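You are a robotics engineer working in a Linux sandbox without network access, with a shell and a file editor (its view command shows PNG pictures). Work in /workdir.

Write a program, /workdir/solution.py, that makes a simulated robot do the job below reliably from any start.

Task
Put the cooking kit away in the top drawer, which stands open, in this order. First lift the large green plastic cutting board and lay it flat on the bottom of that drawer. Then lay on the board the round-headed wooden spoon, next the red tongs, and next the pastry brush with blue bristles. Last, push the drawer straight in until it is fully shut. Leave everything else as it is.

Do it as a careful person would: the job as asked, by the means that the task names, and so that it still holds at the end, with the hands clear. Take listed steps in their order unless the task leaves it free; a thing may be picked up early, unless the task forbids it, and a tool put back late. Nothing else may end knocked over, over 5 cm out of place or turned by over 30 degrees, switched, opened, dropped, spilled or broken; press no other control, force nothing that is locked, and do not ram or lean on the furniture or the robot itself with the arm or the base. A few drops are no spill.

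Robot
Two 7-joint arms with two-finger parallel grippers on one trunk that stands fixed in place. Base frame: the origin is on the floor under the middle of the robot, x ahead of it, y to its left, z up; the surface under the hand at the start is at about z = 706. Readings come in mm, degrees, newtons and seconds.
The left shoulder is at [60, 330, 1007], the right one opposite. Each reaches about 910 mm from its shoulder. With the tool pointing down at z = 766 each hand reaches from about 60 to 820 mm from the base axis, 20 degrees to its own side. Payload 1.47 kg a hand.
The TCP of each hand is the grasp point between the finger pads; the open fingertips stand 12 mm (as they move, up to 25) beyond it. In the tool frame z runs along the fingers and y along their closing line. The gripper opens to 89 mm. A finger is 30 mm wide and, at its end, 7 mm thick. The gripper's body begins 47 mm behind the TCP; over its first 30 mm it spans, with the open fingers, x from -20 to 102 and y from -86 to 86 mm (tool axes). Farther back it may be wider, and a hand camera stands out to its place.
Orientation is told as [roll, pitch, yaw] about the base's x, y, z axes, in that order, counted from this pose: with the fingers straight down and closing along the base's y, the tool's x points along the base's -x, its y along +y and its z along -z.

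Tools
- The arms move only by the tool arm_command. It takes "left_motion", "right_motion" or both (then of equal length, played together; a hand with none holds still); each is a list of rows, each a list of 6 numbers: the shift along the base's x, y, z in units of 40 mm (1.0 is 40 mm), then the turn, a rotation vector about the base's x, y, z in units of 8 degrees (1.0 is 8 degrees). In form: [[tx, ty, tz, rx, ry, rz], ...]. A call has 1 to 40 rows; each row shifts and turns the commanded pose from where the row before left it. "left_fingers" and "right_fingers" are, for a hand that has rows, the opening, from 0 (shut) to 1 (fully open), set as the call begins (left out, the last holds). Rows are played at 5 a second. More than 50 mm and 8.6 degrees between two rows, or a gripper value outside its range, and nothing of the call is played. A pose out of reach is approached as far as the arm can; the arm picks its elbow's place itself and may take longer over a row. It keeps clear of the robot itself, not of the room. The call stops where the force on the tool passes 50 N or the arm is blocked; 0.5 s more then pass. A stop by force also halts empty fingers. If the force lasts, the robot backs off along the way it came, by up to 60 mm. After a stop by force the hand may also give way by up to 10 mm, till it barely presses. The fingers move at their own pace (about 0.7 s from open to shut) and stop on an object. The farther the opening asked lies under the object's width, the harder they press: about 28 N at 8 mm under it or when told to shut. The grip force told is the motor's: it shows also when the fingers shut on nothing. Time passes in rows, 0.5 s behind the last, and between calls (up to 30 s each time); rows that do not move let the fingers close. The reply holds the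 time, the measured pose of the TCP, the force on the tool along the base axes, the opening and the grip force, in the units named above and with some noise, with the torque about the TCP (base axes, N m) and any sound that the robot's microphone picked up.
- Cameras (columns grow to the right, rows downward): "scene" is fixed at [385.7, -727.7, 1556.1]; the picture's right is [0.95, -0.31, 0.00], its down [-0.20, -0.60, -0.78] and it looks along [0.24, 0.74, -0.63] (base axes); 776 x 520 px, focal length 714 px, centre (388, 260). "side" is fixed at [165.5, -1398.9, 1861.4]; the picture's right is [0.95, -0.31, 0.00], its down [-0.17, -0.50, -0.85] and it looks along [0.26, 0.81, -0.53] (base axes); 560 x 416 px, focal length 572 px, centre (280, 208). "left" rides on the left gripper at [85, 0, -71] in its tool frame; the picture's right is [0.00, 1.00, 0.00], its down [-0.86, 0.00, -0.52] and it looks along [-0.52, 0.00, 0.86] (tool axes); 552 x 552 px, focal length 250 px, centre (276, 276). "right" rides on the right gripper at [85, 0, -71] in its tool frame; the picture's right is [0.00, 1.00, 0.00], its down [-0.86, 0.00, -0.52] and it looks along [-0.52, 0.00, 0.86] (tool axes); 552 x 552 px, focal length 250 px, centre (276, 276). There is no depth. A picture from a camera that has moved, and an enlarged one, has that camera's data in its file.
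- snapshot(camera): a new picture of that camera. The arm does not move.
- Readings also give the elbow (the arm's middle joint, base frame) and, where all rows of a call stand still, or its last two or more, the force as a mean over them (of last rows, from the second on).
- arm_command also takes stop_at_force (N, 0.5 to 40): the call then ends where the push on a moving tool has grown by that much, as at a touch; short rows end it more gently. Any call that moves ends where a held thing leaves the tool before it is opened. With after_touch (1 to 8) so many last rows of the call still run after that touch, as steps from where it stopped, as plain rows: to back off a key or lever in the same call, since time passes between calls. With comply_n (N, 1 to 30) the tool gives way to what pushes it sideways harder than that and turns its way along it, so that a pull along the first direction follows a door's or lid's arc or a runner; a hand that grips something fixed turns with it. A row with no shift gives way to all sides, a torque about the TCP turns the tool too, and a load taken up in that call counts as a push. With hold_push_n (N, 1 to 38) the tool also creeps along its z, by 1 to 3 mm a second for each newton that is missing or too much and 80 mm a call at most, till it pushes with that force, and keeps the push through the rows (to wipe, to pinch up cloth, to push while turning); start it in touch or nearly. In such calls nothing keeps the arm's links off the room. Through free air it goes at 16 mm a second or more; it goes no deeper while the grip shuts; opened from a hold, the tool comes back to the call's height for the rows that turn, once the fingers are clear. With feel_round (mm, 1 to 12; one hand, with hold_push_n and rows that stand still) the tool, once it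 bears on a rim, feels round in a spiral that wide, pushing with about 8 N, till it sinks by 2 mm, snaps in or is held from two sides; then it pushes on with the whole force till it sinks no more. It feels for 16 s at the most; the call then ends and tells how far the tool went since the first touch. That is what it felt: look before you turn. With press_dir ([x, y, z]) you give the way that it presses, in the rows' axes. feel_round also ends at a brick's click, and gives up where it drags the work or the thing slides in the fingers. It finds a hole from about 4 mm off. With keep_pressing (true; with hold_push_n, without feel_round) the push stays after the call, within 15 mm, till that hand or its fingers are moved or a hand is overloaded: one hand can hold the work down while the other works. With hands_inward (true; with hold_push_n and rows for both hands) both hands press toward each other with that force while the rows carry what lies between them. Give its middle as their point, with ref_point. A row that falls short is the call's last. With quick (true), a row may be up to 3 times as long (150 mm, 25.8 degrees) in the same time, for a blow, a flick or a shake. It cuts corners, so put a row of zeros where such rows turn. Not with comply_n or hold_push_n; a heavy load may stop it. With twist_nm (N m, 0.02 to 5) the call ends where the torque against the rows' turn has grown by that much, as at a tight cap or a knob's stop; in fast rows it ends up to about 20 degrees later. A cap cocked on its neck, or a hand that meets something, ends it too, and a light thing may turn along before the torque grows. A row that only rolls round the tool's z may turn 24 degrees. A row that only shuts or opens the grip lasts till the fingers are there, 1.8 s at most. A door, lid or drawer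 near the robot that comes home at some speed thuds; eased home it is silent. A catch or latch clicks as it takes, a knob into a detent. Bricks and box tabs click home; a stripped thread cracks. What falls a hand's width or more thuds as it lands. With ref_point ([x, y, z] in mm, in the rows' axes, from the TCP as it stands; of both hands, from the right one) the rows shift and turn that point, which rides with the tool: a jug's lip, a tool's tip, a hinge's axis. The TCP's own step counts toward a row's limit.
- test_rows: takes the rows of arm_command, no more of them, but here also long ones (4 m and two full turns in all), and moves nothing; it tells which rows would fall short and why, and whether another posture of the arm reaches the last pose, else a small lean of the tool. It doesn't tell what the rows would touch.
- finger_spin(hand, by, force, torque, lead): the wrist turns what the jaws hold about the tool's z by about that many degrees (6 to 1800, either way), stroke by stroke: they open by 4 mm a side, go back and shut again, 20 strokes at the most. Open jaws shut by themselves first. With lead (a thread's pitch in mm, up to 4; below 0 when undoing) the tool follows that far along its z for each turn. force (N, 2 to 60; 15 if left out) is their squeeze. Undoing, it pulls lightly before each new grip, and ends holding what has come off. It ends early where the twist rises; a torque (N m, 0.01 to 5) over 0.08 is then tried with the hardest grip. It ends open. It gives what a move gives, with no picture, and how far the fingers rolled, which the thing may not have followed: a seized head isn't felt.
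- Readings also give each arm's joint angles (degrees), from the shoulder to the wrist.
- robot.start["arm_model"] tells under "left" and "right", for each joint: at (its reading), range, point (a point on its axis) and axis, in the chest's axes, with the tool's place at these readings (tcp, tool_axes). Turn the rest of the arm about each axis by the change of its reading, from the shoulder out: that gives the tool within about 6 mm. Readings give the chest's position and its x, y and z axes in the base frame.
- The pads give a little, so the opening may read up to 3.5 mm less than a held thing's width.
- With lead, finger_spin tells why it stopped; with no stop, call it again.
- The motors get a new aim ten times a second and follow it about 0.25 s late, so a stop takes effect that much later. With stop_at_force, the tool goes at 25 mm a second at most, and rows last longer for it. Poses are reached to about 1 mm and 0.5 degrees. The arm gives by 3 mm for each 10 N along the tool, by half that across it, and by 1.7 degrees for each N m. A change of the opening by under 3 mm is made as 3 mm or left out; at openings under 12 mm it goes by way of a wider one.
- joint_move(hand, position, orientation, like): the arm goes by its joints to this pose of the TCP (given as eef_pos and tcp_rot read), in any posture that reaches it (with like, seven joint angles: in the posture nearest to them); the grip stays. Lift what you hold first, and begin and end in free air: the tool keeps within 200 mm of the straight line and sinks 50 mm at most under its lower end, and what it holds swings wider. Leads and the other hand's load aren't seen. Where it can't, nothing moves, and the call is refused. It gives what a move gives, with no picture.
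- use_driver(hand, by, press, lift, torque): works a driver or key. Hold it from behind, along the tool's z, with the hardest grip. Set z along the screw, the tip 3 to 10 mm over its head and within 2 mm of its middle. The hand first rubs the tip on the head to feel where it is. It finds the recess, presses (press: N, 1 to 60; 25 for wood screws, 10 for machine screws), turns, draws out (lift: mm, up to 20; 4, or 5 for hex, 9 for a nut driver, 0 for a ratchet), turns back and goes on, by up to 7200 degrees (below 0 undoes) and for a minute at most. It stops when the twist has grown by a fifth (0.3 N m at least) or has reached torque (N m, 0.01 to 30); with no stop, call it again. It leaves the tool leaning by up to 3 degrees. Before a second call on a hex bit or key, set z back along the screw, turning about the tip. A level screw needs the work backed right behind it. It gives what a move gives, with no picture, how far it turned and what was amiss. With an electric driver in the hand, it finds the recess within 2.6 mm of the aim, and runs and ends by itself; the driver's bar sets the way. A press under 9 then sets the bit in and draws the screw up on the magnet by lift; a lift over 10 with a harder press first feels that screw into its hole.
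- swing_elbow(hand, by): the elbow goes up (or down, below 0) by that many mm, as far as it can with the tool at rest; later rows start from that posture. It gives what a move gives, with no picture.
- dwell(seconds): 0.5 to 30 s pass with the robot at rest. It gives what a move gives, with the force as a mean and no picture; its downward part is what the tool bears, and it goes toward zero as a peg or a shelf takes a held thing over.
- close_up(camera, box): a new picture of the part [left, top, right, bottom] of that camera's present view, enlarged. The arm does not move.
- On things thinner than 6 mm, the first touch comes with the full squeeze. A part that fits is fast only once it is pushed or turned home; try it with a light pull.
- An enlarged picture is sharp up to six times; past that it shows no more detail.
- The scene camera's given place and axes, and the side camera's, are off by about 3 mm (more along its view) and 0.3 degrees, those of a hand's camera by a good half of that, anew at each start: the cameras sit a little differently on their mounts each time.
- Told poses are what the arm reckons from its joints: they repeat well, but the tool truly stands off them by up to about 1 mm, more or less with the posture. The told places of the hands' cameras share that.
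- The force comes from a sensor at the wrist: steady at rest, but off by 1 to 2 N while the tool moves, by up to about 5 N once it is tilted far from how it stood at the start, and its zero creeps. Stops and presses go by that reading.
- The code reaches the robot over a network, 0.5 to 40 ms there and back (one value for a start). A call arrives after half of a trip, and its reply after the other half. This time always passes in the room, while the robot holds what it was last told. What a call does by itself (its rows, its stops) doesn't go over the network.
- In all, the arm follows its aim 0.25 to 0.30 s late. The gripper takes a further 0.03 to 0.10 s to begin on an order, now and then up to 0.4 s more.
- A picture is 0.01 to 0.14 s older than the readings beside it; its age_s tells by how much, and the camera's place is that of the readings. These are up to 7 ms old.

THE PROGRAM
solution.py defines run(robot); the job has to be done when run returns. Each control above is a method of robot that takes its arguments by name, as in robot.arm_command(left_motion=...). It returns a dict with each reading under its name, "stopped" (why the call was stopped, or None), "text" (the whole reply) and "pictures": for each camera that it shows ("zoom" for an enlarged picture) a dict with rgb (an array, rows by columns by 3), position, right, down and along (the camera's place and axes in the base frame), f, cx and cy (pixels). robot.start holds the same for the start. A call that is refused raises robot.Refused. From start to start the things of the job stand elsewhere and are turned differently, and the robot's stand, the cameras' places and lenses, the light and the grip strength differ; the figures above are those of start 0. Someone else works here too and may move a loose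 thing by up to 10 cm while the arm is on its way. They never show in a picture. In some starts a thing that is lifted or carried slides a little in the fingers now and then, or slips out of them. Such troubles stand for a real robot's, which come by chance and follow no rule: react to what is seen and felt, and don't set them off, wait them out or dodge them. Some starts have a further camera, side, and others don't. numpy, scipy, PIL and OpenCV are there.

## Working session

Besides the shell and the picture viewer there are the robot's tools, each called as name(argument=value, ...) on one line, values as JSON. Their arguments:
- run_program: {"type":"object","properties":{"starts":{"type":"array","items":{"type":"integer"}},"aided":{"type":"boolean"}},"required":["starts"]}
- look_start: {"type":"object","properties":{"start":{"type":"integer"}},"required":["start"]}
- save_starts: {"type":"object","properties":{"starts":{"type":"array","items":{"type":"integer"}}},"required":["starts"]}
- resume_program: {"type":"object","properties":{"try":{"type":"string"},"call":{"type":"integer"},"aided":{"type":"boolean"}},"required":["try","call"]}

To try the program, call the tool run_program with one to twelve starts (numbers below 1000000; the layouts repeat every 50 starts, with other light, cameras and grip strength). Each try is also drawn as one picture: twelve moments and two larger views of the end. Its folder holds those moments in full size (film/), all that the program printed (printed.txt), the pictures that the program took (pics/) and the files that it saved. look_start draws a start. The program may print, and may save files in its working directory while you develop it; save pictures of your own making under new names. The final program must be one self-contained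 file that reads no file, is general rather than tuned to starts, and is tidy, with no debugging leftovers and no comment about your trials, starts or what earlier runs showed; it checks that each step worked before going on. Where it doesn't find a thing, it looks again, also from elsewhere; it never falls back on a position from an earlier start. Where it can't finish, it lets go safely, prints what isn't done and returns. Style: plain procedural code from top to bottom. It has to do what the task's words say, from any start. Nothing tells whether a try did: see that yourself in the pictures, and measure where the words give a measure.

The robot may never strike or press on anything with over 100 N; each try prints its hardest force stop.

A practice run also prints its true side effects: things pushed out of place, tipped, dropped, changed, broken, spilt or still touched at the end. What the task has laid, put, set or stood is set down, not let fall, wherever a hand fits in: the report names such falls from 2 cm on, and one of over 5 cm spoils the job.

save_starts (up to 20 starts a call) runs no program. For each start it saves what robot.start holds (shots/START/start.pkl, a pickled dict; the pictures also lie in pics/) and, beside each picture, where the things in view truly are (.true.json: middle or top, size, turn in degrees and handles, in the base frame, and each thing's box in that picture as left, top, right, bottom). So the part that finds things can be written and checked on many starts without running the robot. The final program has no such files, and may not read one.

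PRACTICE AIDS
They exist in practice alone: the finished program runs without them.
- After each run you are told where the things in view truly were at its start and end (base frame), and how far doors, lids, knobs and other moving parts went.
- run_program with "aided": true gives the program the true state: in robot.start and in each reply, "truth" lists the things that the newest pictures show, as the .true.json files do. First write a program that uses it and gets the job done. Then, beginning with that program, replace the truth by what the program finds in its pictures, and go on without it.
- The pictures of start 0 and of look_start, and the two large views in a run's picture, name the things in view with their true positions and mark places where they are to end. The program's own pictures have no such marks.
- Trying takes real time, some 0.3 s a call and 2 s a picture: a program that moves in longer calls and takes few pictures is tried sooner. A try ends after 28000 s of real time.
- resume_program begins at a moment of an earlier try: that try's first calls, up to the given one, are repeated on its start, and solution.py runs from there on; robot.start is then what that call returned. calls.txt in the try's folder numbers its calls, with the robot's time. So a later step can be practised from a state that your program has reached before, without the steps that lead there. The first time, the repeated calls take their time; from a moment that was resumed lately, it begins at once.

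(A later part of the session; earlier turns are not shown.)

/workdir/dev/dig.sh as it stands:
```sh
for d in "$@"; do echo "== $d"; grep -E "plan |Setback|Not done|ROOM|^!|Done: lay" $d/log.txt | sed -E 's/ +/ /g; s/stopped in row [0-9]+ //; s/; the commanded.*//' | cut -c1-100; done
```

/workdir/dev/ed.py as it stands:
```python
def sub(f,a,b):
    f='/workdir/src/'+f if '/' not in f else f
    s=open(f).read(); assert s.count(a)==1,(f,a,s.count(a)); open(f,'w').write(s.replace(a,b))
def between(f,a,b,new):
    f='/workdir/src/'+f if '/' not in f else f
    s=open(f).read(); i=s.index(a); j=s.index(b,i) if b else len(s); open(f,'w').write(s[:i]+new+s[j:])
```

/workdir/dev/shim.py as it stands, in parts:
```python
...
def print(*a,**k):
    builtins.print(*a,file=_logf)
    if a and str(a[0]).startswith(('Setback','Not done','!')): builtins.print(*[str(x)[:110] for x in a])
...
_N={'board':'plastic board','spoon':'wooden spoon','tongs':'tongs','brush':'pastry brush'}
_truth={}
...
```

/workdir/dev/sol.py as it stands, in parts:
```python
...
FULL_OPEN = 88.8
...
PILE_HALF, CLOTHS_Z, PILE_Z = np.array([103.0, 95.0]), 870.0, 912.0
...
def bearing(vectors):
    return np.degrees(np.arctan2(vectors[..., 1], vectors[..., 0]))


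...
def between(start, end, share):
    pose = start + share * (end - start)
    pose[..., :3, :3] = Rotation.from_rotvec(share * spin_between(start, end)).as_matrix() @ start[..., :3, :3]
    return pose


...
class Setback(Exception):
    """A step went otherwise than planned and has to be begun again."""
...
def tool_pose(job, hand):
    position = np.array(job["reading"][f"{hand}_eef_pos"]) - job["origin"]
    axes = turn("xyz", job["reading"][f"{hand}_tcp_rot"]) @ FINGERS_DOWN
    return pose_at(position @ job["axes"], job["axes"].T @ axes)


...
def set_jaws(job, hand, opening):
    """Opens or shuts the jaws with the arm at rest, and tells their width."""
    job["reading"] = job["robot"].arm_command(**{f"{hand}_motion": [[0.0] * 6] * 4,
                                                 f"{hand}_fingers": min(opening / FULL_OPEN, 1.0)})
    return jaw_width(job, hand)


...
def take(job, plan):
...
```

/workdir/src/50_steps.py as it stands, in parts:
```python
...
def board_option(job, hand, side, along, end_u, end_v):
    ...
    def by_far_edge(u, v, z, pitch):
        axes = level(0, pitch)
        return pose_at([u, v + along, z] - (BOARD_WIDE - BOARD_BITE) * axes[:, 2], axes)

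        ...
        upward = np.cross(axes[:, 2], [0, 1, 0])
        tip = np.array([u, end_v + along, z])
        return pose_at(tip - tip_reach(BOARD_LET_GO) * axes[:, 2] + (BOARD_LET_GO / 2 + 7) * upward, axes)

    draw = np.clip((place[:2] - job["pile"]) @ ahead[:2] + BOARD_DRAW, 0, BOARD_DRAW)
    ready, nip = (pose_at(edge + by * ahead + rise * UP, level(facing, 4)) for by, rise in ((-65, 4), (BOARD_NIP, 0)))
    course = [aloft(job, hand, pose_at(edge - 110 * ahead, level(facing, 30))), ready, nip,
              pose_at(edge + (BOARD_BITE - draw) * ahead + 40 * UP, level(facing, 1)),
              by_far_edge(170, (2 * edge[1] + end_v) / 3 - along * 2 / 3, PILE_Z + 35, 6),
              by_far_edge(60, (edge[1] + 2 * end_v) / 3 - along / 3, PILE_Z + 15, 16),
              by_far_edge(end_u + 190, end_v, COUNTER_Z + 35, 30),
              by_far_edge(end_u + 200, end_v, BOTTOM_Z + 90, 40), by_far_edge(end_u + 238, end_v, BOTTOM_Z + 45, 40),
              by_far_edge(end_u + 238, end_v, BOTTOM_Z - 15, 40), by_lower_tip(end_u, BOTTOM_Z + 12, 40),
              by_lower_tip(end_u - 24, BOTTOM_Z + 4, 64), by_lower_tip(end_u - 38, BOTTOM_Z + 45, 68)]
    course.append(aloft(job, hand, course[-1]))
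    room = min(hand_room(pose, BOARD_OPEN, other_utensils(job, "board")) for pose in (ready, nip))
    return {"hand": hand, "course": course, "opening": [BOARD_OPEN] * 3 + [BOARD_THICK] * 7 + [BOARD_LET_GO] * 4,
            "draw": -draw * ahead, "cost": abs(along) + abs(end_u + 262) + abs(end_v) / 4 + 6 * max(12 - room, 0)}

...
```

```bash
cd /workdir; sh dev/dig.sh $(ls -d runs/* | tail -2) | cut -c1-90
```

```text
== runs/037_start22
ROOM err [0. 0.] 0.0 -439.0
 plan carry spoon 0.4 None
 plan drag spoon 0.1 None
 plan rake spoon 9.4 ('right', 'tongs', 64, 50, '[-117.8 -68. ]', -77)
 plan rake spoon 9.3 ('right', 'tongs', 54, 50, '[-117.8 -68. ]', -78)
 plan carry spoon 0.3 None
 plan drag spoon 1.0 ('right', 'spoon', 138, 55, '[-115. 0.]', -30)
 plan drag spoon 0.4 ('right', 'spoon', 138, 55, '[-111.1 -29.8]', -26)
 plan carry spoon 1.3 ('right', 'spoon', 40, 40, '[-84.2 -8.2 716.5 89.7]', 22)
 plan carry spoon 0.6 ('right', 'spoon', 40, 40, '[-84.2 -8.3 716.5 89.7]', 32)
Setback: (right hand): the held thing left the tool
 plan carry spoon 1.8 ('right', 'spoon', 40, 15, '[-84.1 -7.9 716.5 89.8]', 11)
 plan carry spoon 0.7 ('right', 'spoon', 40, 15, '[-90.4 2.5 716.5 89.8]', 9)
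Done: lay the spoon on the board.
 plan carry tongs 1.8 ('right', 'tongs', -85, 30, '[-161.9 -7.5 716.5 -90.1]', 26)
 plan carry tongs 0.7 ('right', 'tongs', -85, 30, '[-162.2 -8.5 716.5 -90.2]', 28)
Done: lay the tongs on the board.
== runs/038_start16
ROOM err [0. 0.] 0.0 -439.0
 plan carry spoon 0.3 None
 plan drag spoon 0.1 None
 plan rake spoon 16.9 ('right', 'tongs', -23, 60, '[-96.2 -96.2]', -76)
 plan rake spoon 10.4 ('right', 'tongs', -48, 60, '[-96.2 -96.2]', -72)
 plan carry spoon 1.5 ('right', 'spoon', -95, 40, '[-87.4 -4.7 716.5 90. ]', 72)
 plan drag spoon 1.0 ('right', 'spoon', -138, 40, '[-111.1 -29.8]', -28)
 plan carry spoon 0.6 ('right', 'spoon', -95, 40, '[-87.6 -4.6 716.5 89.9]', 77)
Done: lay the spoon on the board.
 plan carry tongs 1.9 ('right', 'tongs', 80, 50, '[-165.5 -4.7 716.5 -90. ]', 71)
 plan drag tongs 1.5 ('right', 'tongs', 126, 40, '[-99.6 57.5]', -36)
 plan carry tongs 0.7 ('right', 'tongs', 80, 50, '[-165.5 -5.4 716.5 -89.9]', 73)
Done: lay the tongs on the board.
```

```bash
cd /workdir; cat > dev/drop.py <<'E'
# drop the board on its way: share of the way's legs, chosen in turn from DROPS
import os
_move=move
def move(job,hand,poses,**k):
    if k.get('pace')==18 and len(poses)>=4 and not job.get('dropped'):
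        job['dropped']=1
        n=int(open('/workdir/dev/count').read()); open('/workdir/dev/count','w').write(str(n+1)); s=DROPS[n%len(DROPS)]
        P=[tool_pose(job,hand)]+poses; i=int(s)
        _move(job,hand,P[1:i+1]+[between(P[i],P[i+1],s-i)],**k)
        b=-job['axes']@tool_pose(job,hand)[:3,2]*70/40
        z=[0.]*6
        job['reading']=job['robot'].arm_command(**{f'{hand}_motion':[[*b.tolist(),0,0,0],z,z,z,z],f'{hand}_fingers':0.6},quick=True)
        job['reading']=job['robot'].arm_command(**{f'{hand}_motion':[z]*8,f'{hand}_fingers':0.})
        job['robot'].snapshot(camera='scene'); t=_truth['plastic board']
        print('!drop',s,(t['centre']-job['origin'])@job['axes'],t['tilt'],t['foot_top_z'],round(t['yaw']-bearing(job['axes'][:,0])))
        raise Setback('dropped')
    return _move(job,hand,poses,**k)
E
cat dev/drop.py - > dev/x8.py <<'E'
DROPS=[0.3,0.7,1.0,1.3,1.7,2.1]
STEPS={k:STEPS[k] for k in ("room","board")}
ATTEMPTS=1
E
echo 0 > dev/count; ./mk dev/x8.py
```

```text
1528 solution.py
```

run_program(starts=[0,1,3,6,9,21], aided=true)

```text
start 0: the program ran to its end; ended at 62 s after 35 calls; force stops 0; side effects: none; picture: runs/039_start0/film.png
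truly, at the start (base frame, mm): plastic board middle [870.0, 60.0, 917.0], turned -90.0 degrees; top linen unit drawer inside top [513.0, -49.0, 706.0], turned -90.0 degrees; wooden spoon middle [874.0, -109.0, 858.0], turned 180.0 degrees; tongs middle [825.0, -226.0, 865.0], turned 0.0 degrees; pastry brush middle [777.0, -320.0, 856.0], turned 172.0 degrees; top linen unit drawer middle [445.0, -49.0, 725.0], slid to 450.0 (shut 0.0, open 495.0)
truly, at the end (base frame, mm): plastic board middle [818.0, 60.0, 916.0], turned -88.0 degrees; top linen unit drawer inside top [513.0, -49.0, 706.0], turned -90.0 degrees; wooden spoon middle [874.0, -109.0, 858.0], turned 180.0 degrees; tongs middle [825.0, -226.0, 865.0], turned 0.0 degrees; pastry brush middle [777.0, -320.0, 856.0], turned 172.0 degrees; top linen unit drawer middle [445.0, -49.0, 725.0], slid to 450.0 (shut 0.0, open 495.0)
truly, parts that move: top linen unit drawer slides from 0 (shut) to 495 (open) mm: 450 at the start, 450 to 450 on the way, 450 at the end; soap dispenser pump slides from 0 (shut) to 13 (open) mm: -0 at the start, -0 to -0 on the way, -0 at the end; second linen unit drawer slides from 0 (shut) to 495 (open) mm: 0 at the start, 0 to 0 on the way, 0 at the end
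!drop 0.3 [ 47.   99.1 947. ] 11 [916.0, 978.0] -89
Setback: dropped.
Not done: lay the board in the drawer.

start 1: the program ran to its end; ended at 65 s after 35 calls; force stops 0; side effects: board on the floor; towel was pushed out of place; board was dropped, not set down; picture: runs/039_start1/film.png
truly, at the start (base frame, mm): plastic board middle [870.0, 110.0, 917.0], turned -90.0 degrees; top linen unit drawer inside top [513.0, 1.0, 706.0], turned -90.0 degrees; wooden spoon middle [731.0, 51.0, 858.0], turned -93.0 degrees; tongs middle [825.0, -176.0, 865.0], turned 0.0 degrees; pastry brush middle [764.0, -321.0, 856.0], turned 178.0 degrees; top linen unit drawer middle [445.0, 1.0, 725.0], slid to 450.0 (shut 0.0, open 495.0)
truly, at the end (base frame, mm): plastic board middle [311.0, -529.0, 455.0], turned 21.0 degrees; top linen unit drawer inside top [513.0, 1.0, 706.0], turned -90.0 degrees; wooden spoon middle [572.0, -15.0, 710.0], turned -76.0 degrees; tongs middle [825.0, -176.0, 865.0], turned 0.0 degrees; pastry brush middle [764.0, -321.0, 856.0], turned 178.0 degrees; top linen unit drawer middle [445.0, 1.0, 725.0], slid to 450.0 (shut 0.0, open 495.0); glass tumbler middle [821.0, -431.0, 901.0], turned -88.0 degrees; glass tumbler middle [803.0, -504.0, 901.0], turned -90.0 degrees
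truly, parts that move: top linen unit drawer slides from 0 (shut) to 495 (open) mm: 450 at the start, 450 to 450 on the way, 450 at the end; soap dispenser pump slides from 0 (shut) to 13 (open) mm: -0 at the start, -0 to -0 on the way, -0 at the end; second linen unit drawer slides from 0 (shut) to 495 (open) mm: 0 at the start, 0 to 0 on the way, 0 at the end
!drop 1.0 [-23.9  76.8 935. ] 25 [872.0, 998.0] -89
Setback: dropped.
Not done: lay the board in the drawer.

start 3: the program ran to its end; ended at 63 s after 34 calls; force stops 0; side effects: board on the floor; towel was pushed out of place; towel was pushed out of place; board was dropped, not set down; plastic board was let fall 110 cm into its place; picture: runs/039_start3/film.png
truly, at the start (base frame, mm): plastic board middle [870.0, 110.0, 917.0], turned -90.0 degrees; top linen unit drawer inside top [513.0, 1.0, 706.0], turned -90.0 degrees; wooden spoon middle [792.0, -46.0, 858.0], turned 3.0 degrees; tongs middle [773.0, -122.0, 862.0], turned 0.0 degrees; pastry brush middle [766.0, -287.0, 856.0], turned 18.0 degrees; top linen unit drawer middle [445.0, 1.0, 725.0], slid to 450.0 (shut 0.0, open 495.0)
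truly, at the end (base frame, mm): plastic board middle [347.0, 615.0, 112.0], turned -2.0 degrees; top linen unit drawer inside top [513.0, 1.0, 706.0], turned -90.0 degrees; wooden spoon middle [792.0, -46.0, 858.0], turned 3.0 degrees; tongs middle [772.0, -123.0, 862.0], turned 0.0 degrees; pastry brush middle [766.0, -287.0, 856.0], turned 18.0 degrees; top linen unit drawer middle [445.0, 1.0, 725.0], slid to 450.0 (shut 0.0, open 495.0)
truly, parts that move: top linen unit drawer slides from 0 (shut) to 495 (open) mm: 450 at the start, 450 to 450 on the way, 450 at the end; soap dispenser pump slides from 0 (shut) to 13 (open) mm: -0 at the start, -0 to -0 on the way, -0 at the end; second linen unit drawer slides from 0 (shut) to 495 (open) mm: 0 at the start, 0 to 0 on the way, 0 at the end
!drop 1.3 [-56.9  60.  948. ] 24 [889.0, 1006.0] -90
Setback: dropped.
Not done: lay the board in the drawer.

start 6: the program ran to its end; ended at 62 s after 35 calls; force stops 0; side effects: none; picture: runs/039_start6/film.png
truly, at the start (base frame, mm): plastic board middle [870.0, 60.0, 917.0], turned -90.0 degrees; top linen unit drawer inside top [513.0, -49.0, 706.0], turned -90.0 degrees; wooden spoon middle [869.0, -115.0, 858.0], turned -176.0 degrees; tongs middle [782.0, -225.0, 863.0], turned 10.0 degrees; pastry brush middle [790.0, -300.0, 857.0], turned 0.0 degrees; top linen unit drawer middle [445.0, -49.0, 725.0], slid to 450.0 (shut 0.0, open 495.0)
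truly, at the end (base frame, mm): plastic board middle [818.0, 56.0, 916.0], turned -90.0 degrees; top linen unit drawer inside top [513.0, -49.0, 706.0], turned -90.0 degrees; wooden spoon middle [869.0, -115.0, 858.0], turned -176.0 degrees; tongs middle [782.0, -225.0, 863.0], turned 10.0 degrees; pastry brush middle [790.0, -300.0, 857.0], turned 0.0 degrees; top linen unit drawer middle [445.0, -49.0, 725.0], slid to 450.0 (shut 0.0, open 495.0)
truly, parts that move: top linen unit drawer slides from 0 (shut) to 495 (open) mm: 450 at the start, 450 to 450 on the way, 450 at the end; soap dispenser pump slides from 0 (shut) to 13 (open) mm: -0 at the start, -0 to -0 on the way, -0 at the end; second linen unit drawer slides from 0 (shut) to 495 (open) mm: 0 at the start, 0 to 0 on the way, 0 at the end
!drop 0.7 [  3.4  82.5 951. ] 13 [916.0, 986.0] -91
Setback: dropped.
Not done: lay the board in the drawer.

start 9: the program ran to its end; ended at 64 s after 34 calls; force stops 0; side effects: board on the floor; towel was pushed out of place; towel was pushed out of place; board was dropped, not set down; plastic board was let fall 98 cm into its place; picture: runs/039_start9/film.png
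truly, at the start (base frame, mm): plastic board middle [870.0, 60.0, 917.0], turned -90.0 degrees; top linen unit drawer inside top [513.0, -49.0, 706.0], turned -90.0 degrees; wooden spoon middle [818.0, -146.0, 858.0], turned 179.0 degrees; tongs middle [825.0, -226.0, 865.0], turned 0.0 degrees; pastry brush middle [790.0, -300.0, 857.0], turned 0.0 degrees; top linen unit drawer middle [445.0, -49.0, 725.0], slid to 450.0 (shut 0.0, open 495.0)
truly, at the end (base frame, mm): plastic board middle [612.0, 684.0, 94.0], turned 3.0 degrees; top linen unit drawer inside top [513.0, -49.0, 706.0], turned -90.0 degrees; wooden spoon middle [823.0, -147.0, 858.0], turned -178.0 degrees; tongs middle [825.0, -226.0, 865.0], turned 0.0 degrees; pastry brush middle [790.0, -300.0, 857.0], turned 0.0 degrees; top linen unit drawer middle [445.0, -49.0, 725.0], slid to 450.0 (shut 0.0, open 495.0)
truly, parts that move: top linen unit drawer slides from 0 (shut) to 495 (open) mm: 450 at the start, 450 to 450 on the way, 450 at the end; soap dispenser pump slides from 0 (shut) to 13 (open) mm: -0 at the start, -0 to -0 on the way, -0 at the end; second linen unit drawer slides from 0 (shut) to 495 (open) mm: 0 at the start, 0 to 0 on the way, 0 at the end
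!drop 1.7 [-91.9  47.4 944. ] 30 [870.0, 1017.0] -93
Setback: dropped.
Not done: lay the board in the drawer.

start 21: the program ran to its end; ended at 64 s after 35 calls; force stops 0; side effects: board was dropped, not set down; plastic board was let fall 19 cm into its place; picture: runs/039_start21/film.png
truly, at the start (base frame, mm): plastic board middle [870.0, 60.0, 917.0], turned -90.0 degrees; top linen unit drawer inside top [513.0, -49.0, 706.0], turned -90.0 degrees; wooden spoon middle [835.0, -97.0, 858.0], turned -169.0 degrees; tongs middle [790.0, -247.0, 865.0], turned -3.0 degrees; pastry brush middle [760.0, -352.0, 856.0], turned -175.0 degrees; top linen unit drawer middle [445.0, -49.0, 725.0], slid to 450.0 (shut 0.0, open 495.0)
truly, at the end (base frame, mm): plastic board middle [394.0, -25.0, 711.0], turned -92.0 degrees; top linen unit drawer inside top [508.0, -49.0, 706.0], turned -90.0 degrees; wooden spoon middle [835.0, -97.0, 858.0], turned -169.0 degrees; tongs middle [790.0, -247.0, 865.0], turned -3.0 degrees; pastry brush middle [760.0, -352.0, 856.0], turned -175.0 degrees; top linen unit drawer middle [440.0, -49.0, 725.0], slid to 455.1 (shut 0.0, open 495.0)
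truly, parts that move: top linen unit drawer slides from 0 (shut) to 495 (open) mm: 450 at the start, 450 to 455.1 on the way, 455.1 at the end; soap dispenser pump slides from 0 (shut) to 13 (open) mm: -0 at the start, -0 to -0 on the way, -0 at the end; second linen unit drawer slides from 0 (shut) to 495 (open) mm: 0 at the start, 0 to 0 on the way, 0 at the end
!drop 2.1 [-274.7   24.2  711. ] 0 [705.0, 716.0] -92
Setback: dropped.
Not done: lay the board in the drawer.
```

```bash
cd /workdir; sed -i 's|\[:3,2\]\*70/40|[:3,2]*145/40|; s|:0.6},quick=True)|:1.0},quick=True)|; s|\[z\]\*8,f.{hand}_fingers.:0.})|[z]*8}); job.pop("load")|' dev/drop.py; sed -i 's|        b=-job|        set_jaws(job,hand,16); b=-job|' dev/drop.py; sed -n 9,14p dev/drop.py; cat dev/drop.py - > dev/x8.py <<'E'
DROPS=[0.75,1.0,1.4,1.8]
STEPS={k:STEPS[k] for k in ("room","board")}
ATTEMPTS=1
E
echo 0 > dev/count; ./mk dev/x8.py
```

```text
        _move(job,hand,P[1:i+1]+[between(P[i],P[i+1],s-i)],**k)
        set_jaws(job,hand,16); b=-job['axes']@tool_pose(job,hand)[:3,2]*145/40
        z=[0.]*6
        job['reading']=job['robot'].arm_command(**{f'{hand}_motion':[[*b.tolist(),0,0,0],z,z,z,z],f'{hand}_fingers':1.0},quick=True)
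        job['reading']=job['robot'].arm_command(**{f'{hand}_motion':[z]*8}); job.pop("load")
        job['robot'].snapshot(camera='scene'); t=_truth['plastic board']
1528 solution.py
```

run_program(starts=[0,3,6,9], aided=true)

```text
start 0: the program ran to its end; ended at 53 s after 32 calls; force stops 0; side effects: none; picture: runs/040_start0/film.png
truly, at the start (base frame, mm): plastic board middle [870.0, 60.0, 917.0], turned -90.0 degrees; top linen unit drawer inside top [513.0, -49.0, 706.0], turned -90.0 degrees; wooden spoon middle [874.0, -109.0, 858.0], turned 180.0 degrees; tongs middle [825.0, -226.0, 865.0], turned 0.0 degrees; pastry brush middle [777.0, -320.0, 856.0], turned 172.0 degrees; top linen unit drawer middle [445.0, -49.0, 725.0], slid to 450.0 (shut 0.0, open 495.0)
truly, at the end (base frame, mm): plastic board middle [495.0, 10.0, 711.0], turned -90.0 degrees; top linen unit drawer inside top [512.0, -49.0, 706.0], turned -90.0 degrees; wooden spoon middle [874.0, -109.0, 858.0], turned 180.0 degrees; tongs middle [825.0, -226.0, 865.0], turned 0.0 degrees; pastry brush middle [777.0, -320.0, 856.0], turned 172.0 degrees; top linen unit drawer middle [444.0, -49.0, 725.0], slid to 451.4 (shut 0.0, open 495.0)
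truly, parts that move: top linen unit drawer slides from 0 (shut) to 495 (open) mm: 450 at the start, 450 to 451.4 on the way, 451.4 at the end; soap dispenser pump slides from 0 (shut) to 13 (open) mm: -0 at the start, -0 to -0 on the way, -0 at the end; second linen unit drawer slides from 0 (shut) to 495 (open) mm: 0 at the start, 0 to 0 on the way, 0 at the end
!drop 1.0 [-84.9  69.4 906. ] 23 [850.0, 961.0] -96
Setback: dropped.
Not done: lay the board in the drawer.

start 3: the program ran to its end; ended at 57 s after 32 calls; force stops 0; side effects: board was dropped, not set down; plastic board was let fall 16 cm into its place; picture: runs/040_start3/film.png
truly, at the start (base frame, mm): plastic board middle [870.0, 110.0, 917.0], turned -90.0 degrees; top linen unit drawer inside top [513.0, 1.0, 706.0], turned -90.0 degrees; wooden spoon middle [792.0, -46.0, 858.0], turned 3.0 degrees; tongs middle [773.0, -122.0, 862.0], turned 0.0 degrees; pastry brush middle [766.0, -287.0, 856.0], turned 18.0 degrees; top linen unit drawer middle [445.0, 1.0, 725.0], slid to 450.0 (shut 0.0, open 495.0)
truly, at the end (base frame, mm): plastic board middle [509.0, 21.0, 711.0], turned -100.0 degrees; top linen unit drawer inside top [512.0, 1.0, 706.0], turned -90.0 degrees; wooden spoon middle [792.0, -46.0, 858.0], turned 3.0 degrees; tongs middle [778.0, -122.0, 863.0], turned 1.0 degrees; pastry brush middle [766.0, -287.0, 856.0], turned 18.0 degrees; top linen unit drawer middle [444.0, 1.0, 725.0], slid to 451.1 (shut 0.0, open 495.0)
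truly, parts that move: top linen unit drawer slides from 0 (shut) to 495 (open) mm: 450 at the start, 450 to 451.1 on the way, 451.1 at the end; soap dispenser pump slides from 0 (shut) to 13 (open) mm: -0 at the start, -0 to -0 on the way, -0 at the end; second linen unit drawer slides from 0 (shut) to 495 (open) mm: 0 at the start, 0 to 0 on the way, 0 at the end
!drop 1.8 [-161.9   19.2  711. ] 0 [705.0, 716.0] -100
Setback: dropped.
Not done: lay the board in the drawer.

start 6: the program ran to its end; ended at 54 s after 32 calls; force stops 0; side effects: board was dropped, not set down; plastic board was let fall 11 cm into its place; picture: runs/040_start6/film.png
truly, at the start (base frame, mm): plastic board middle [870.0, 60.0, 917.0], turned -90.0 degrees; top linen unit drawer inside top [513.0, -49.0, 706.0], turned -90.0 degrees; wooden spoon middle [869.0, -115.0, 858.0], turned -176.0 degrees; tongs middle [782.0, -225.0, 863.0], turned 10.0 degrees; pastry brush middle [790.0, -300.0, 857.0], turned 0.0 degrees; top linen unit drawer middle [445.0, -49.0, 725.0], slid to 450.0 (shut 0.0, open 495.0)
truly, at the end (base frame, mm): plastic board middle [500.0, -8.0, 711.0], turned -94.0 degrees; top linen unit drawer inside top [512.0, -49.0, 706.0], turned -90.0 degrees; wooden spoon middle [934.0, -53.0, 858.0], turned -156.0 degrees; tongs middle [782.0, -225.0, 863.0], turned 10.0 degrees; pastry brush middle [790.0, -300.0, 857.0], turned 0.0 degrees; top linen unit drawer middle [444.0, -49.0, 725.0], slid to 451.1 (shut 0.0, open 495.0)
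truly, parts that move: top linen unit drawer slides from 0 (shut) to 495 (open) mm: 450 at the start, 450 to 451.1 on the way, 451.1 at the end; soap dispenser pump slides from 0 (shut) to 13 (open) mm: -0 at the start, -0 to -0 on the way, -0 at the end; second linen unit drawer slides from 0 (shut) to 495 (open) mm: 0 at the start, 0 to 0 on the way, 0 at the end
!drop 0.75 [-65.6  77.6 904. ] 22 [850.0, 957.0] -95
Setback: dropped.
Not done: lay the board in the drawer.

start 9: the program ran to its end; ended at 54 s after 32 calls; force stops 0; side effects: pot holder was pushed out of place; picture: runs/040_start9/film.png
truly, at the start (base frame, mm): plastic board middle [870.0, 60.0, 917.0], turned -90.0 degrees; top linen unit drawer inside top [513.0, -49.0, 706.0], turned -90.0 degrees; wooden spoon middle [818.0, -146.0, 858.0], turned 179.0 degrees; tongs middle [825.0, -226.0, 865.0], turned 0.0 degrees; pastry brush middle [790.0, -300.0, 857.0], turned 0.0 degrees; top linen unit drawer middle [445.0, -49.0, 725.0], slid to 450.0 (shut 0.0, open 495.0)
truly, at the end (base frame, mm): plastic board middle [504.0, -11.0, 711.0], turned -103.0 degrees; top linen unit drawer inside top [511.0, -49.0, 706.0], turned -90.0 degrees; wooden spoon middle [642.0, 5.0, 723.0], turned -85.0 degrees; tongs middle [825.0, -226.0, 865.0], turned 0.0 degrees; pastry brush middle [790.0, -300.0, 857.0], turned 0.0 degrees; top linen unit drawer middle [443.0, -49.0, 725.0], slid to 452.1 (shut 0.0, open 495.0)
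truly, parts that move: top linen unit drawer slides from 0 (shut) to 495 (open) mm: 450 at the start, 450 to 452.1 on the way, 452.1 at the end; soap dispenser pump slides from 0 (shut) to 13 (open) mm: -0 at the start, -0 to -0 on the way, -0 at the end; second linen unit drawer slides from 0 (shut) to 495 (open) mm: 0 at the start, 0 to 0 on the way, 0 at the end
!drop 1.4 [-164.    38.2  711. ] 0 [705.0, 716.0] -103
Setback: dropped.
Not done: lay the board in the drawer.
```

```bash
cd /workdir/dev; python3 - <<'E'
from ed import *
f='50_steps.py'
sub(f,'''              by_far_edge(170, (2 * edge[1] + end_v) / 3 - along * 2 / 3, PILE_Z + 35, 6),
              by_far_edge(60, (edge[1] + 2 * end_v) / 3 - along / 3, PILE_Z + 15, 16),
''','''              by_far_edge(190, (edge[1] - along + 2 * end_v) / 3, PILE_Z + 35, 6), by_far_edge(60, end_v, PILE_Z + 15, 16),
''')
E
cd ..; ./mk; cd dev; cat t_board.py; (OMP_NUM_THREADS=1 python3 t_board.py 0 > /tmp/a.txt & OMP_NUM_THREADS=1 python3 t_board.py 1 > /tmp/b.txt; wait); cat /tmp/a.txt /tmp/b.txt | cut -c1-60 | paste - - | head -30
cd ..; cat > dev/x9.py <<'E'
# drops each utensil once near the counter's edge
import random
_carry=carry
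def carry(job,plan):
    name,hand=plan['takes'],plan['hand']
    if name in job.setdefault('dropped',set()) or plan['goal'][2]>800: return _carry(job,plan)
    job['dropped'].add(name); target=random.Random(str(job['origin'])+name).uniform(-70,10)
    take(job,plan); C=plan['course'][3:-2]
    mid=np.linalg.inv(plan['course'][2])@[*job['places'][name][:3],1]
    P=[]
    for a,b in zip(C,C[1:]):
        hit=[p for p in (between(a,b,s) for s in np.linspace(0,1,30)) if (p@mid)[0]<target]
        P.append(hit[0] if hit else b)
        if hit: break
    move(job,hand,P,pace=25); set_jaws(job,hand,FULL_OPEN)
    job['robot'].snapshot(camera='scene'); t=_truth[_N[name]]
    print('!drop',name,round(target),(t['centre']-job['origin'])@job['axes'],t['tilt'],t['foot_top_z'],round(t['yaw']-bearing(job['axes'][:,0])))
    raise Setback('dropped')
ATTEMPTS=6
E
./mk dev/x9.py
```

```text
1507 solution.py
from fake import *
for i in range(int(sys.argv[1]),40,2):
    job=fake(i)
    try: p=plan_board(job); print(i,p['hand'][0],round(p['total']),end='; ')
    except Setback: print(i,'NONE',end='; ')
0 l 23; 2 l 23; 4 l 86; 6 l 23; 8 r 23; 10 l 29; 12 l 23; 14	
1526 solution.py
```

run_program(starts=[0,1,3,6,9,21], aided=true)

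```text
start 0: the program ran to its end; ended at 378 s after 196 calls; force stops 0; side effects: none; picture: runs/041_start0/film.png
truly, at the start (base frame, mm): plastic board middle [870.0, 60.0, 917.0], turned -90.0 degrees; top linen unit drawer inside top [513.0, -49.0, 706.0], turned -90.0 degrees; wooden spoon middle [874.0, -109.0, 858.0], turned 180.0 degrees; tongs middle [825.0, -226.0, 865.0], turned 0.0 degrees; pastry brush middle [777.0, -320.0, 856.0], turned 172.0 degrees; top linen unit drawer middle [445.0, -49.0, 725.0], slid to 450.0 (shut 0.0, open 495.0)
truly, at the end (base frame, mm): plastic board middle [988.0, -49.0, 711.0], turned -90.0 degrees; wooden spoon middle [1055.0, -50.0, 724.0], turned 99.0 degrees; tongs middle [944.0, -38.0, 731.0], turned 90.0 degrees; pastry brush middle [895.0, -41.0, 722.0], turned -93.0 degrees; top linen unit drawer middle [895.0, -49.0, 725.0], slid to -0.0 (shut 0.0, open 495.0)
truly, parts that move: top linen unit drawer slides from 0 (shut) to 495 (open) mm: 450 at the start, -0 to 450 on the way, -0 at the end; soap dispenser pump slides from 0 (shut) to 13 (open) mm: -0 at the start, -0 to -0 on the way, -0 at the end; second linen unit drawer slides from 0 (shut) to 495 (open) mm: 0 at the start, 0 to 0 on the way, 0 at the end; third linen unit drawer slides from 0 (shut) to 495 (open) mm: 0 at the start, 0 to 0 on the way, 0 at the end
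Setback: the spoon has moved.
!drop tongs -17 [ -28.1 -145.7  831. ] 51 [716.0, 946.0] -3
Setback: dropped.
!drop brush -29 [ -32.1 -187.7  808. ] 59 [716.0, 899.0] 171
Setback: dropped.

start 1: the program ran to its end; ended at 390 s after 201 calls; force stops 0; side effects: none; picture: runs/041_start1/film.png
truly, at the start (base frame, mm): plastic board middle [870.0, 110.0, 917.0], turned -90.0 degrees; top linen unit drawer inside top [513.0, 1.0, 706.0], turned -90.0 degrees; wooden spoon middle [731.0, 51.0, 858.0], turned -93.0 degrees; tongs middle [825.0, -176.0, 865.0], turned 0.0 degrees; pastry brush middle [764.0, -321.0, 856.0], turned 178.0 degrees; top linen unit drawer middle [445.0, 1.0, 725.0], slid to 450.0 (shut 0.0, open 495.0)
truly, at the end (base frame, mm): plastic board middle [986.0, 0.0, 711.0], turned -90.0 degrees; wooden spoon middle [1037.0, 5.0, 724.0], turned -84.0 degrees; tongs middle [944.0, 4.0, 731.0], turned 90.0 degrees; pastry brush middle [892.0, -9.0, 722.0], turned 88.0 degrees; top linen unit drawer middle [895.0, 1.0, 725.0], slid to 0.0 (shut 0.0, open 495.0)
truly, parts that move: top linen unit drawer slides from 0 (shut) to 495 (open) mm: 450 at the start, -0 to 450 on the way, 0 at the end; soap dispenser pump slides from 0 (shut) to 13 (open) mm: -0 at the start, -0 to -0 on the way, -0 at the end; second linen unit drawer slides from 0 (shut) to 495 (open) mm: 0 at the start, 0 to 0 on the way, 0 at the end; third linen unit drawer slides from 0 (shut) to 495 (open) mm: 0 at the start, 0 to 0 on the way, 0 at the end
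Setback: the fingers met something above the spoon.
!drop tongs -19 [ -28.7 -141.1  827. ] 49 [715.0, 939.0] 5
Setback: dropped.
!drop brush -32 [ -34.6 -214.1  801. ] 65 [705.0, 897.0] 172
Setback: dropped.

start 3: the program ran to its end; ended at 375 s after 198 calls; force stops 0; side effects: none; picture: runs/041_start3/film.png
truly, at the start (base frame, mm): plastic board middle [870.0, 110.0, 917.0], turned -90.0 degrees; top linen unit drawer inside top [513.0, 1.0, 706.0], turned -90.0 degrees; wooden spoon middle [792.0, -46.0, 858.0], turned 3.0 degrees; tongs middle [773.0, -122.0, 862.0], turned 0.0 degrees; pastry brush middle [766.0, -287.0, 856.0], turned 18.0 degrees; top linen unit drawer middle [445.0, 1.0, 725.0], slid to 450.0 (shut 0.0, open 495.0)
truly, at the end (base frame, mm): plastic board middle [988.0, -4.0, 711.0], turned -90.0 degrees; wooden spoon middle [1043.0, 4.0, 724.0], turned -90.0 degrees; tongs middle [946.0, 5.0, 731.0], turned 91.0 degrees; pastry brush middle [894.0, 0.0, 722.0], turned -90.0 degrees; top linen unit drawer middle [895.0, 1.0, 725.0], slid to -0.0 (shut 0.0, open 495.0)
truly, parts that move: top linen unit drawer slides from 0 (shut) to 495 (open) mm: 450 at the start, -0 to 450 on the way, -0 at the end; soap dispenser pump slides from 0 (shut) to 13 (open) mm: -0 at the start, -0 to -0 on the way, -0 at the end; second linen unit drawer slides from 0 (shut) to 495 (open) mm: 0 at the start, 0 to 0 on the way, 0 at the end
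!drop spoon -17 [-58.1 -44.  814. ] 42 [709.0, 919.0] 1
Setback: dropped.
Setback: stopped in row 25 (right hand): the held thing left the tool; the commanded pose is now the measured 
!drop tongs -68 [ -57.3 -118.   815. ] 40 [716.0, 914.0] -1
Setback: dropped.
!drop brush -7 [ -16.5 -195.1  808. ] 80 [705.0, 911.0] 47
Setback: dropped.

start 6: the program ran to its end; ended at 373 s after 198 calls; force stops 0; side effects: none; picture: runs/041_start6/film.png
truly, at the start (base frame, mm): plastic board middle [870.0, 60.0, 917.0], turned -90.0 degrees; top linen unit drawer inside top [513.0, -49.0, 706.0], turned -90.0 degrees; wooden spoon middle [869.0, -115.0, 858.0], turned -176.0 degrees; tongs middle [782.0, -225.0, 863.0], turned 10.0 degrees; pastry brush middle [790.0, -300.0, 857.0], turned 0.0 degrees; top linen unit drawer middle [445.0, -49.0, 725.0], slid to 450.0 (shut 0.0, open 495.0)
truly, at the end (base frame, mm): plastic board middle [990.0, -46.0, 711.0], turned -91.0 degrees; wooden spoon middle [1046.0, -42.0, 724.0], turned -91.0 degrees; tongs middle [950.0, -39.0, 731.0], turned 90.0 degrees; pastry brush middle [893.0, -49.0, 722.0], turned 89.0 degrees; top linen unit drawer middle [895.0, -49.0, 725.0], slid to -0.0 (shut 0.0, open 495.0)
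truly, parts that move: top linen unit drawer slides from 0 (shut) to 495 (open) mm: 450 at the start, -0 to 450 on the way, -0 at the end; soap dispenser pump slides from 0 (shut) to 13 (open) mm: -0 at the start, -0 to -0 on the way, -0 at the end; second linen unit drawer slides from 0 (shut) to 495 (open) mm: 0 at the start, 0 to 0 on the way, 0 at the end
Setback: stopped in row 5 (right hand): the held thing left the tool; the commanded pose is now the measured o
!drop tongs 1 [ -26.3 -144.5  830. ] 54 [711.0, 949.0] 17
Setback: dropped.
!drop brush -54 [ -56.2 -166.6  796. ] 48 [716.0, 876.0] 1
Setback: dropped.

start 9: the program ran to its end; ended at 471 s after 242 calls; force stops 0; side effects: pastry brush tipped; pastry brush was dropped, not set down; pastry brush was let fall 6 cm into its place; picture: runs/041_start9/film.png
truly, at the start (base frame, mm): plastic board middle [870.0, 60.0, 917.0], turned -90.0 degrees; top linen unit drawer inside top [513.0, -49.0, 706.0], turned -90.0 degrees; wooden spoon middle [818.0, -146.0, 858.0], turned 179.0 degrees; tongs middle [825.0, -226.0, 865.0], turned 0.0 degrees; pastry brush middle [790.0, -300.0, 857.0], turned 0.0 degrees; top linen unit drawer middle [445.0, -49.0, 725.0], slid to 450.0 (shut 0.0, open 495.0)
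truly, at the end (base frame, mm): plastic board middle [534.0, -47.0, 711.0], turned -90.0 degrees; top linen unit drawer inside top [513.0, -49.0, 706.0], turned -90.0 degrees; wooden spoon middle [584.0, -55.0, 724.0], turned -89.0 degrees; tongs middle [494.0, -40.0, 731.0], turned 90.0 degrees; pastry brush middle [647.0, -221.0, 815.0], turned 2.0 degrees; top linen unit drawer middle [446.0, -49.0, 725.0], slid to 449.9 (shut 0.0, open 495.0)
truly, parts that move: top linen unit drawer slides from 0 (shut) to 495 (open) mm: 450 at the start, 449.9 to 450 on the way, 449.9 at the end; soap dispenser pump slides from 0 (shut) to 13 (open) mm: -0 at the start, -0 to -0 on the way, -0 at the end; second linen unit drawer slides from 0 (shut) to 495 (open) mm: 0 at the start, 0 to 0 on the way, 0 at the end
!drop spoon 7 [-126.8  -95.6  788. ] 31 [705.0, 872.0] -179
Setback: dropped.
!drop tongs -5 [ -27.8 -141.6  829. ] 51 [714.0, 944.0] 6
Setback: dropped.
!drop brush -21 [ -18.8 -175.6  814. ] 68 [716.0, 911.0] 0
Setback: dropped.
Setback: there is no sign of the brush at the last place.
Setback: the fingers missed the brush.
Setback: there is no sign of the brush at the last place.
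Setback: there is no sign of the brush at the last place.
Setback: there is no sign of the brush at the last place.
Not done: lay the brush on the board; see that all lies in its place; shut the drawer.

start 21: the program ran to its end; ended at 668 s after 357 calls; force stops 0; side effects: none; picture: runs/041_start21/film.png
truly, at the start (base frame, mm): plastic board middle [870.0, 60.0, 917.0], turned -90.0 degrees; top linen unit drawer inside top [513.0, -49.0, 706.0], turned -90.0 degrees; wooden spoon middle [835.0, -97.0, 858.0], turned -169.0 degrees; tongs middle [790.0, -247.0, 865.0], turned -3.0 degrees; pastry brush middle [760.0, -352.0, 856.0], turned -175.0 degrees; top linen unit drawer middle [445.0, -49.0, 725.0], slid to 450.0 (shut 0.0, open 495.0)
truly, at the end (base frame, mm): plastic board middle [615.0, -86.0, 711.0], turned -82.0 degrees; top linen unit drawer inside top [516.0, -49.0, 706.0], turned -90.0 degrees; wooden spoon middle [665.0, -89.0, 724.0], turned 94.0 degrees; tongs middle [619.0, -121.0, 731.0], turned -82.0 degrees; pastry brush middle [547.0, -80.0, 722.0], turned -91.0 degrees; top linen unit drawer middle [448.0, -49.0, 725.0], slid to 447.4 (shut 0.0, open 495.0)
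truly, parts that move: top linen unit drawer slides from 0 (shut) to 495 (open) mm: 450 at the start, 447.4 to 450 on the way, 447.4 at the end; soap dispenser pump slides from 0 (shut) to 13 (open) mm: -0 at the start, -0 to -0 on the way, -0 at the end; second linen unit drawer slides from 0 (shut) to 495 (open) mm: 0 at the start, 0 to 0 on the way, 0 at the end; third linen unit drawer slides from 0 (shut) to 495 (open) mm: 0 at the start, 0 to 0 on the way, 0 at the end
!drop spoon -10 [-117.7   -5.9  724. ] 13 [711.0, 737.0] -139
Setback: dropped.
!drop tongs -52 [ -46.8 -149.   819. ] 43 [716.0, 922.0] -3
Setback: dropped.
!drop brush 6 [ -22.9 -204.   809. ] 95 [705.0, 912.0] -158
Setback: dropped.
Setback: there is no sign of the brush at the last place.
Setback: the left hand fell short of its aim.
Setback: stopped in row 40 (left hand): the held thing left the tool; the commanded pose is now the measured o
Setback: the tongs has left its place.
Setback: the tongs has left its place.
Setback: the fingers missed the tongs.
Not done: lay the brush on the board; see that all lies in its place; shut the drawer.
```

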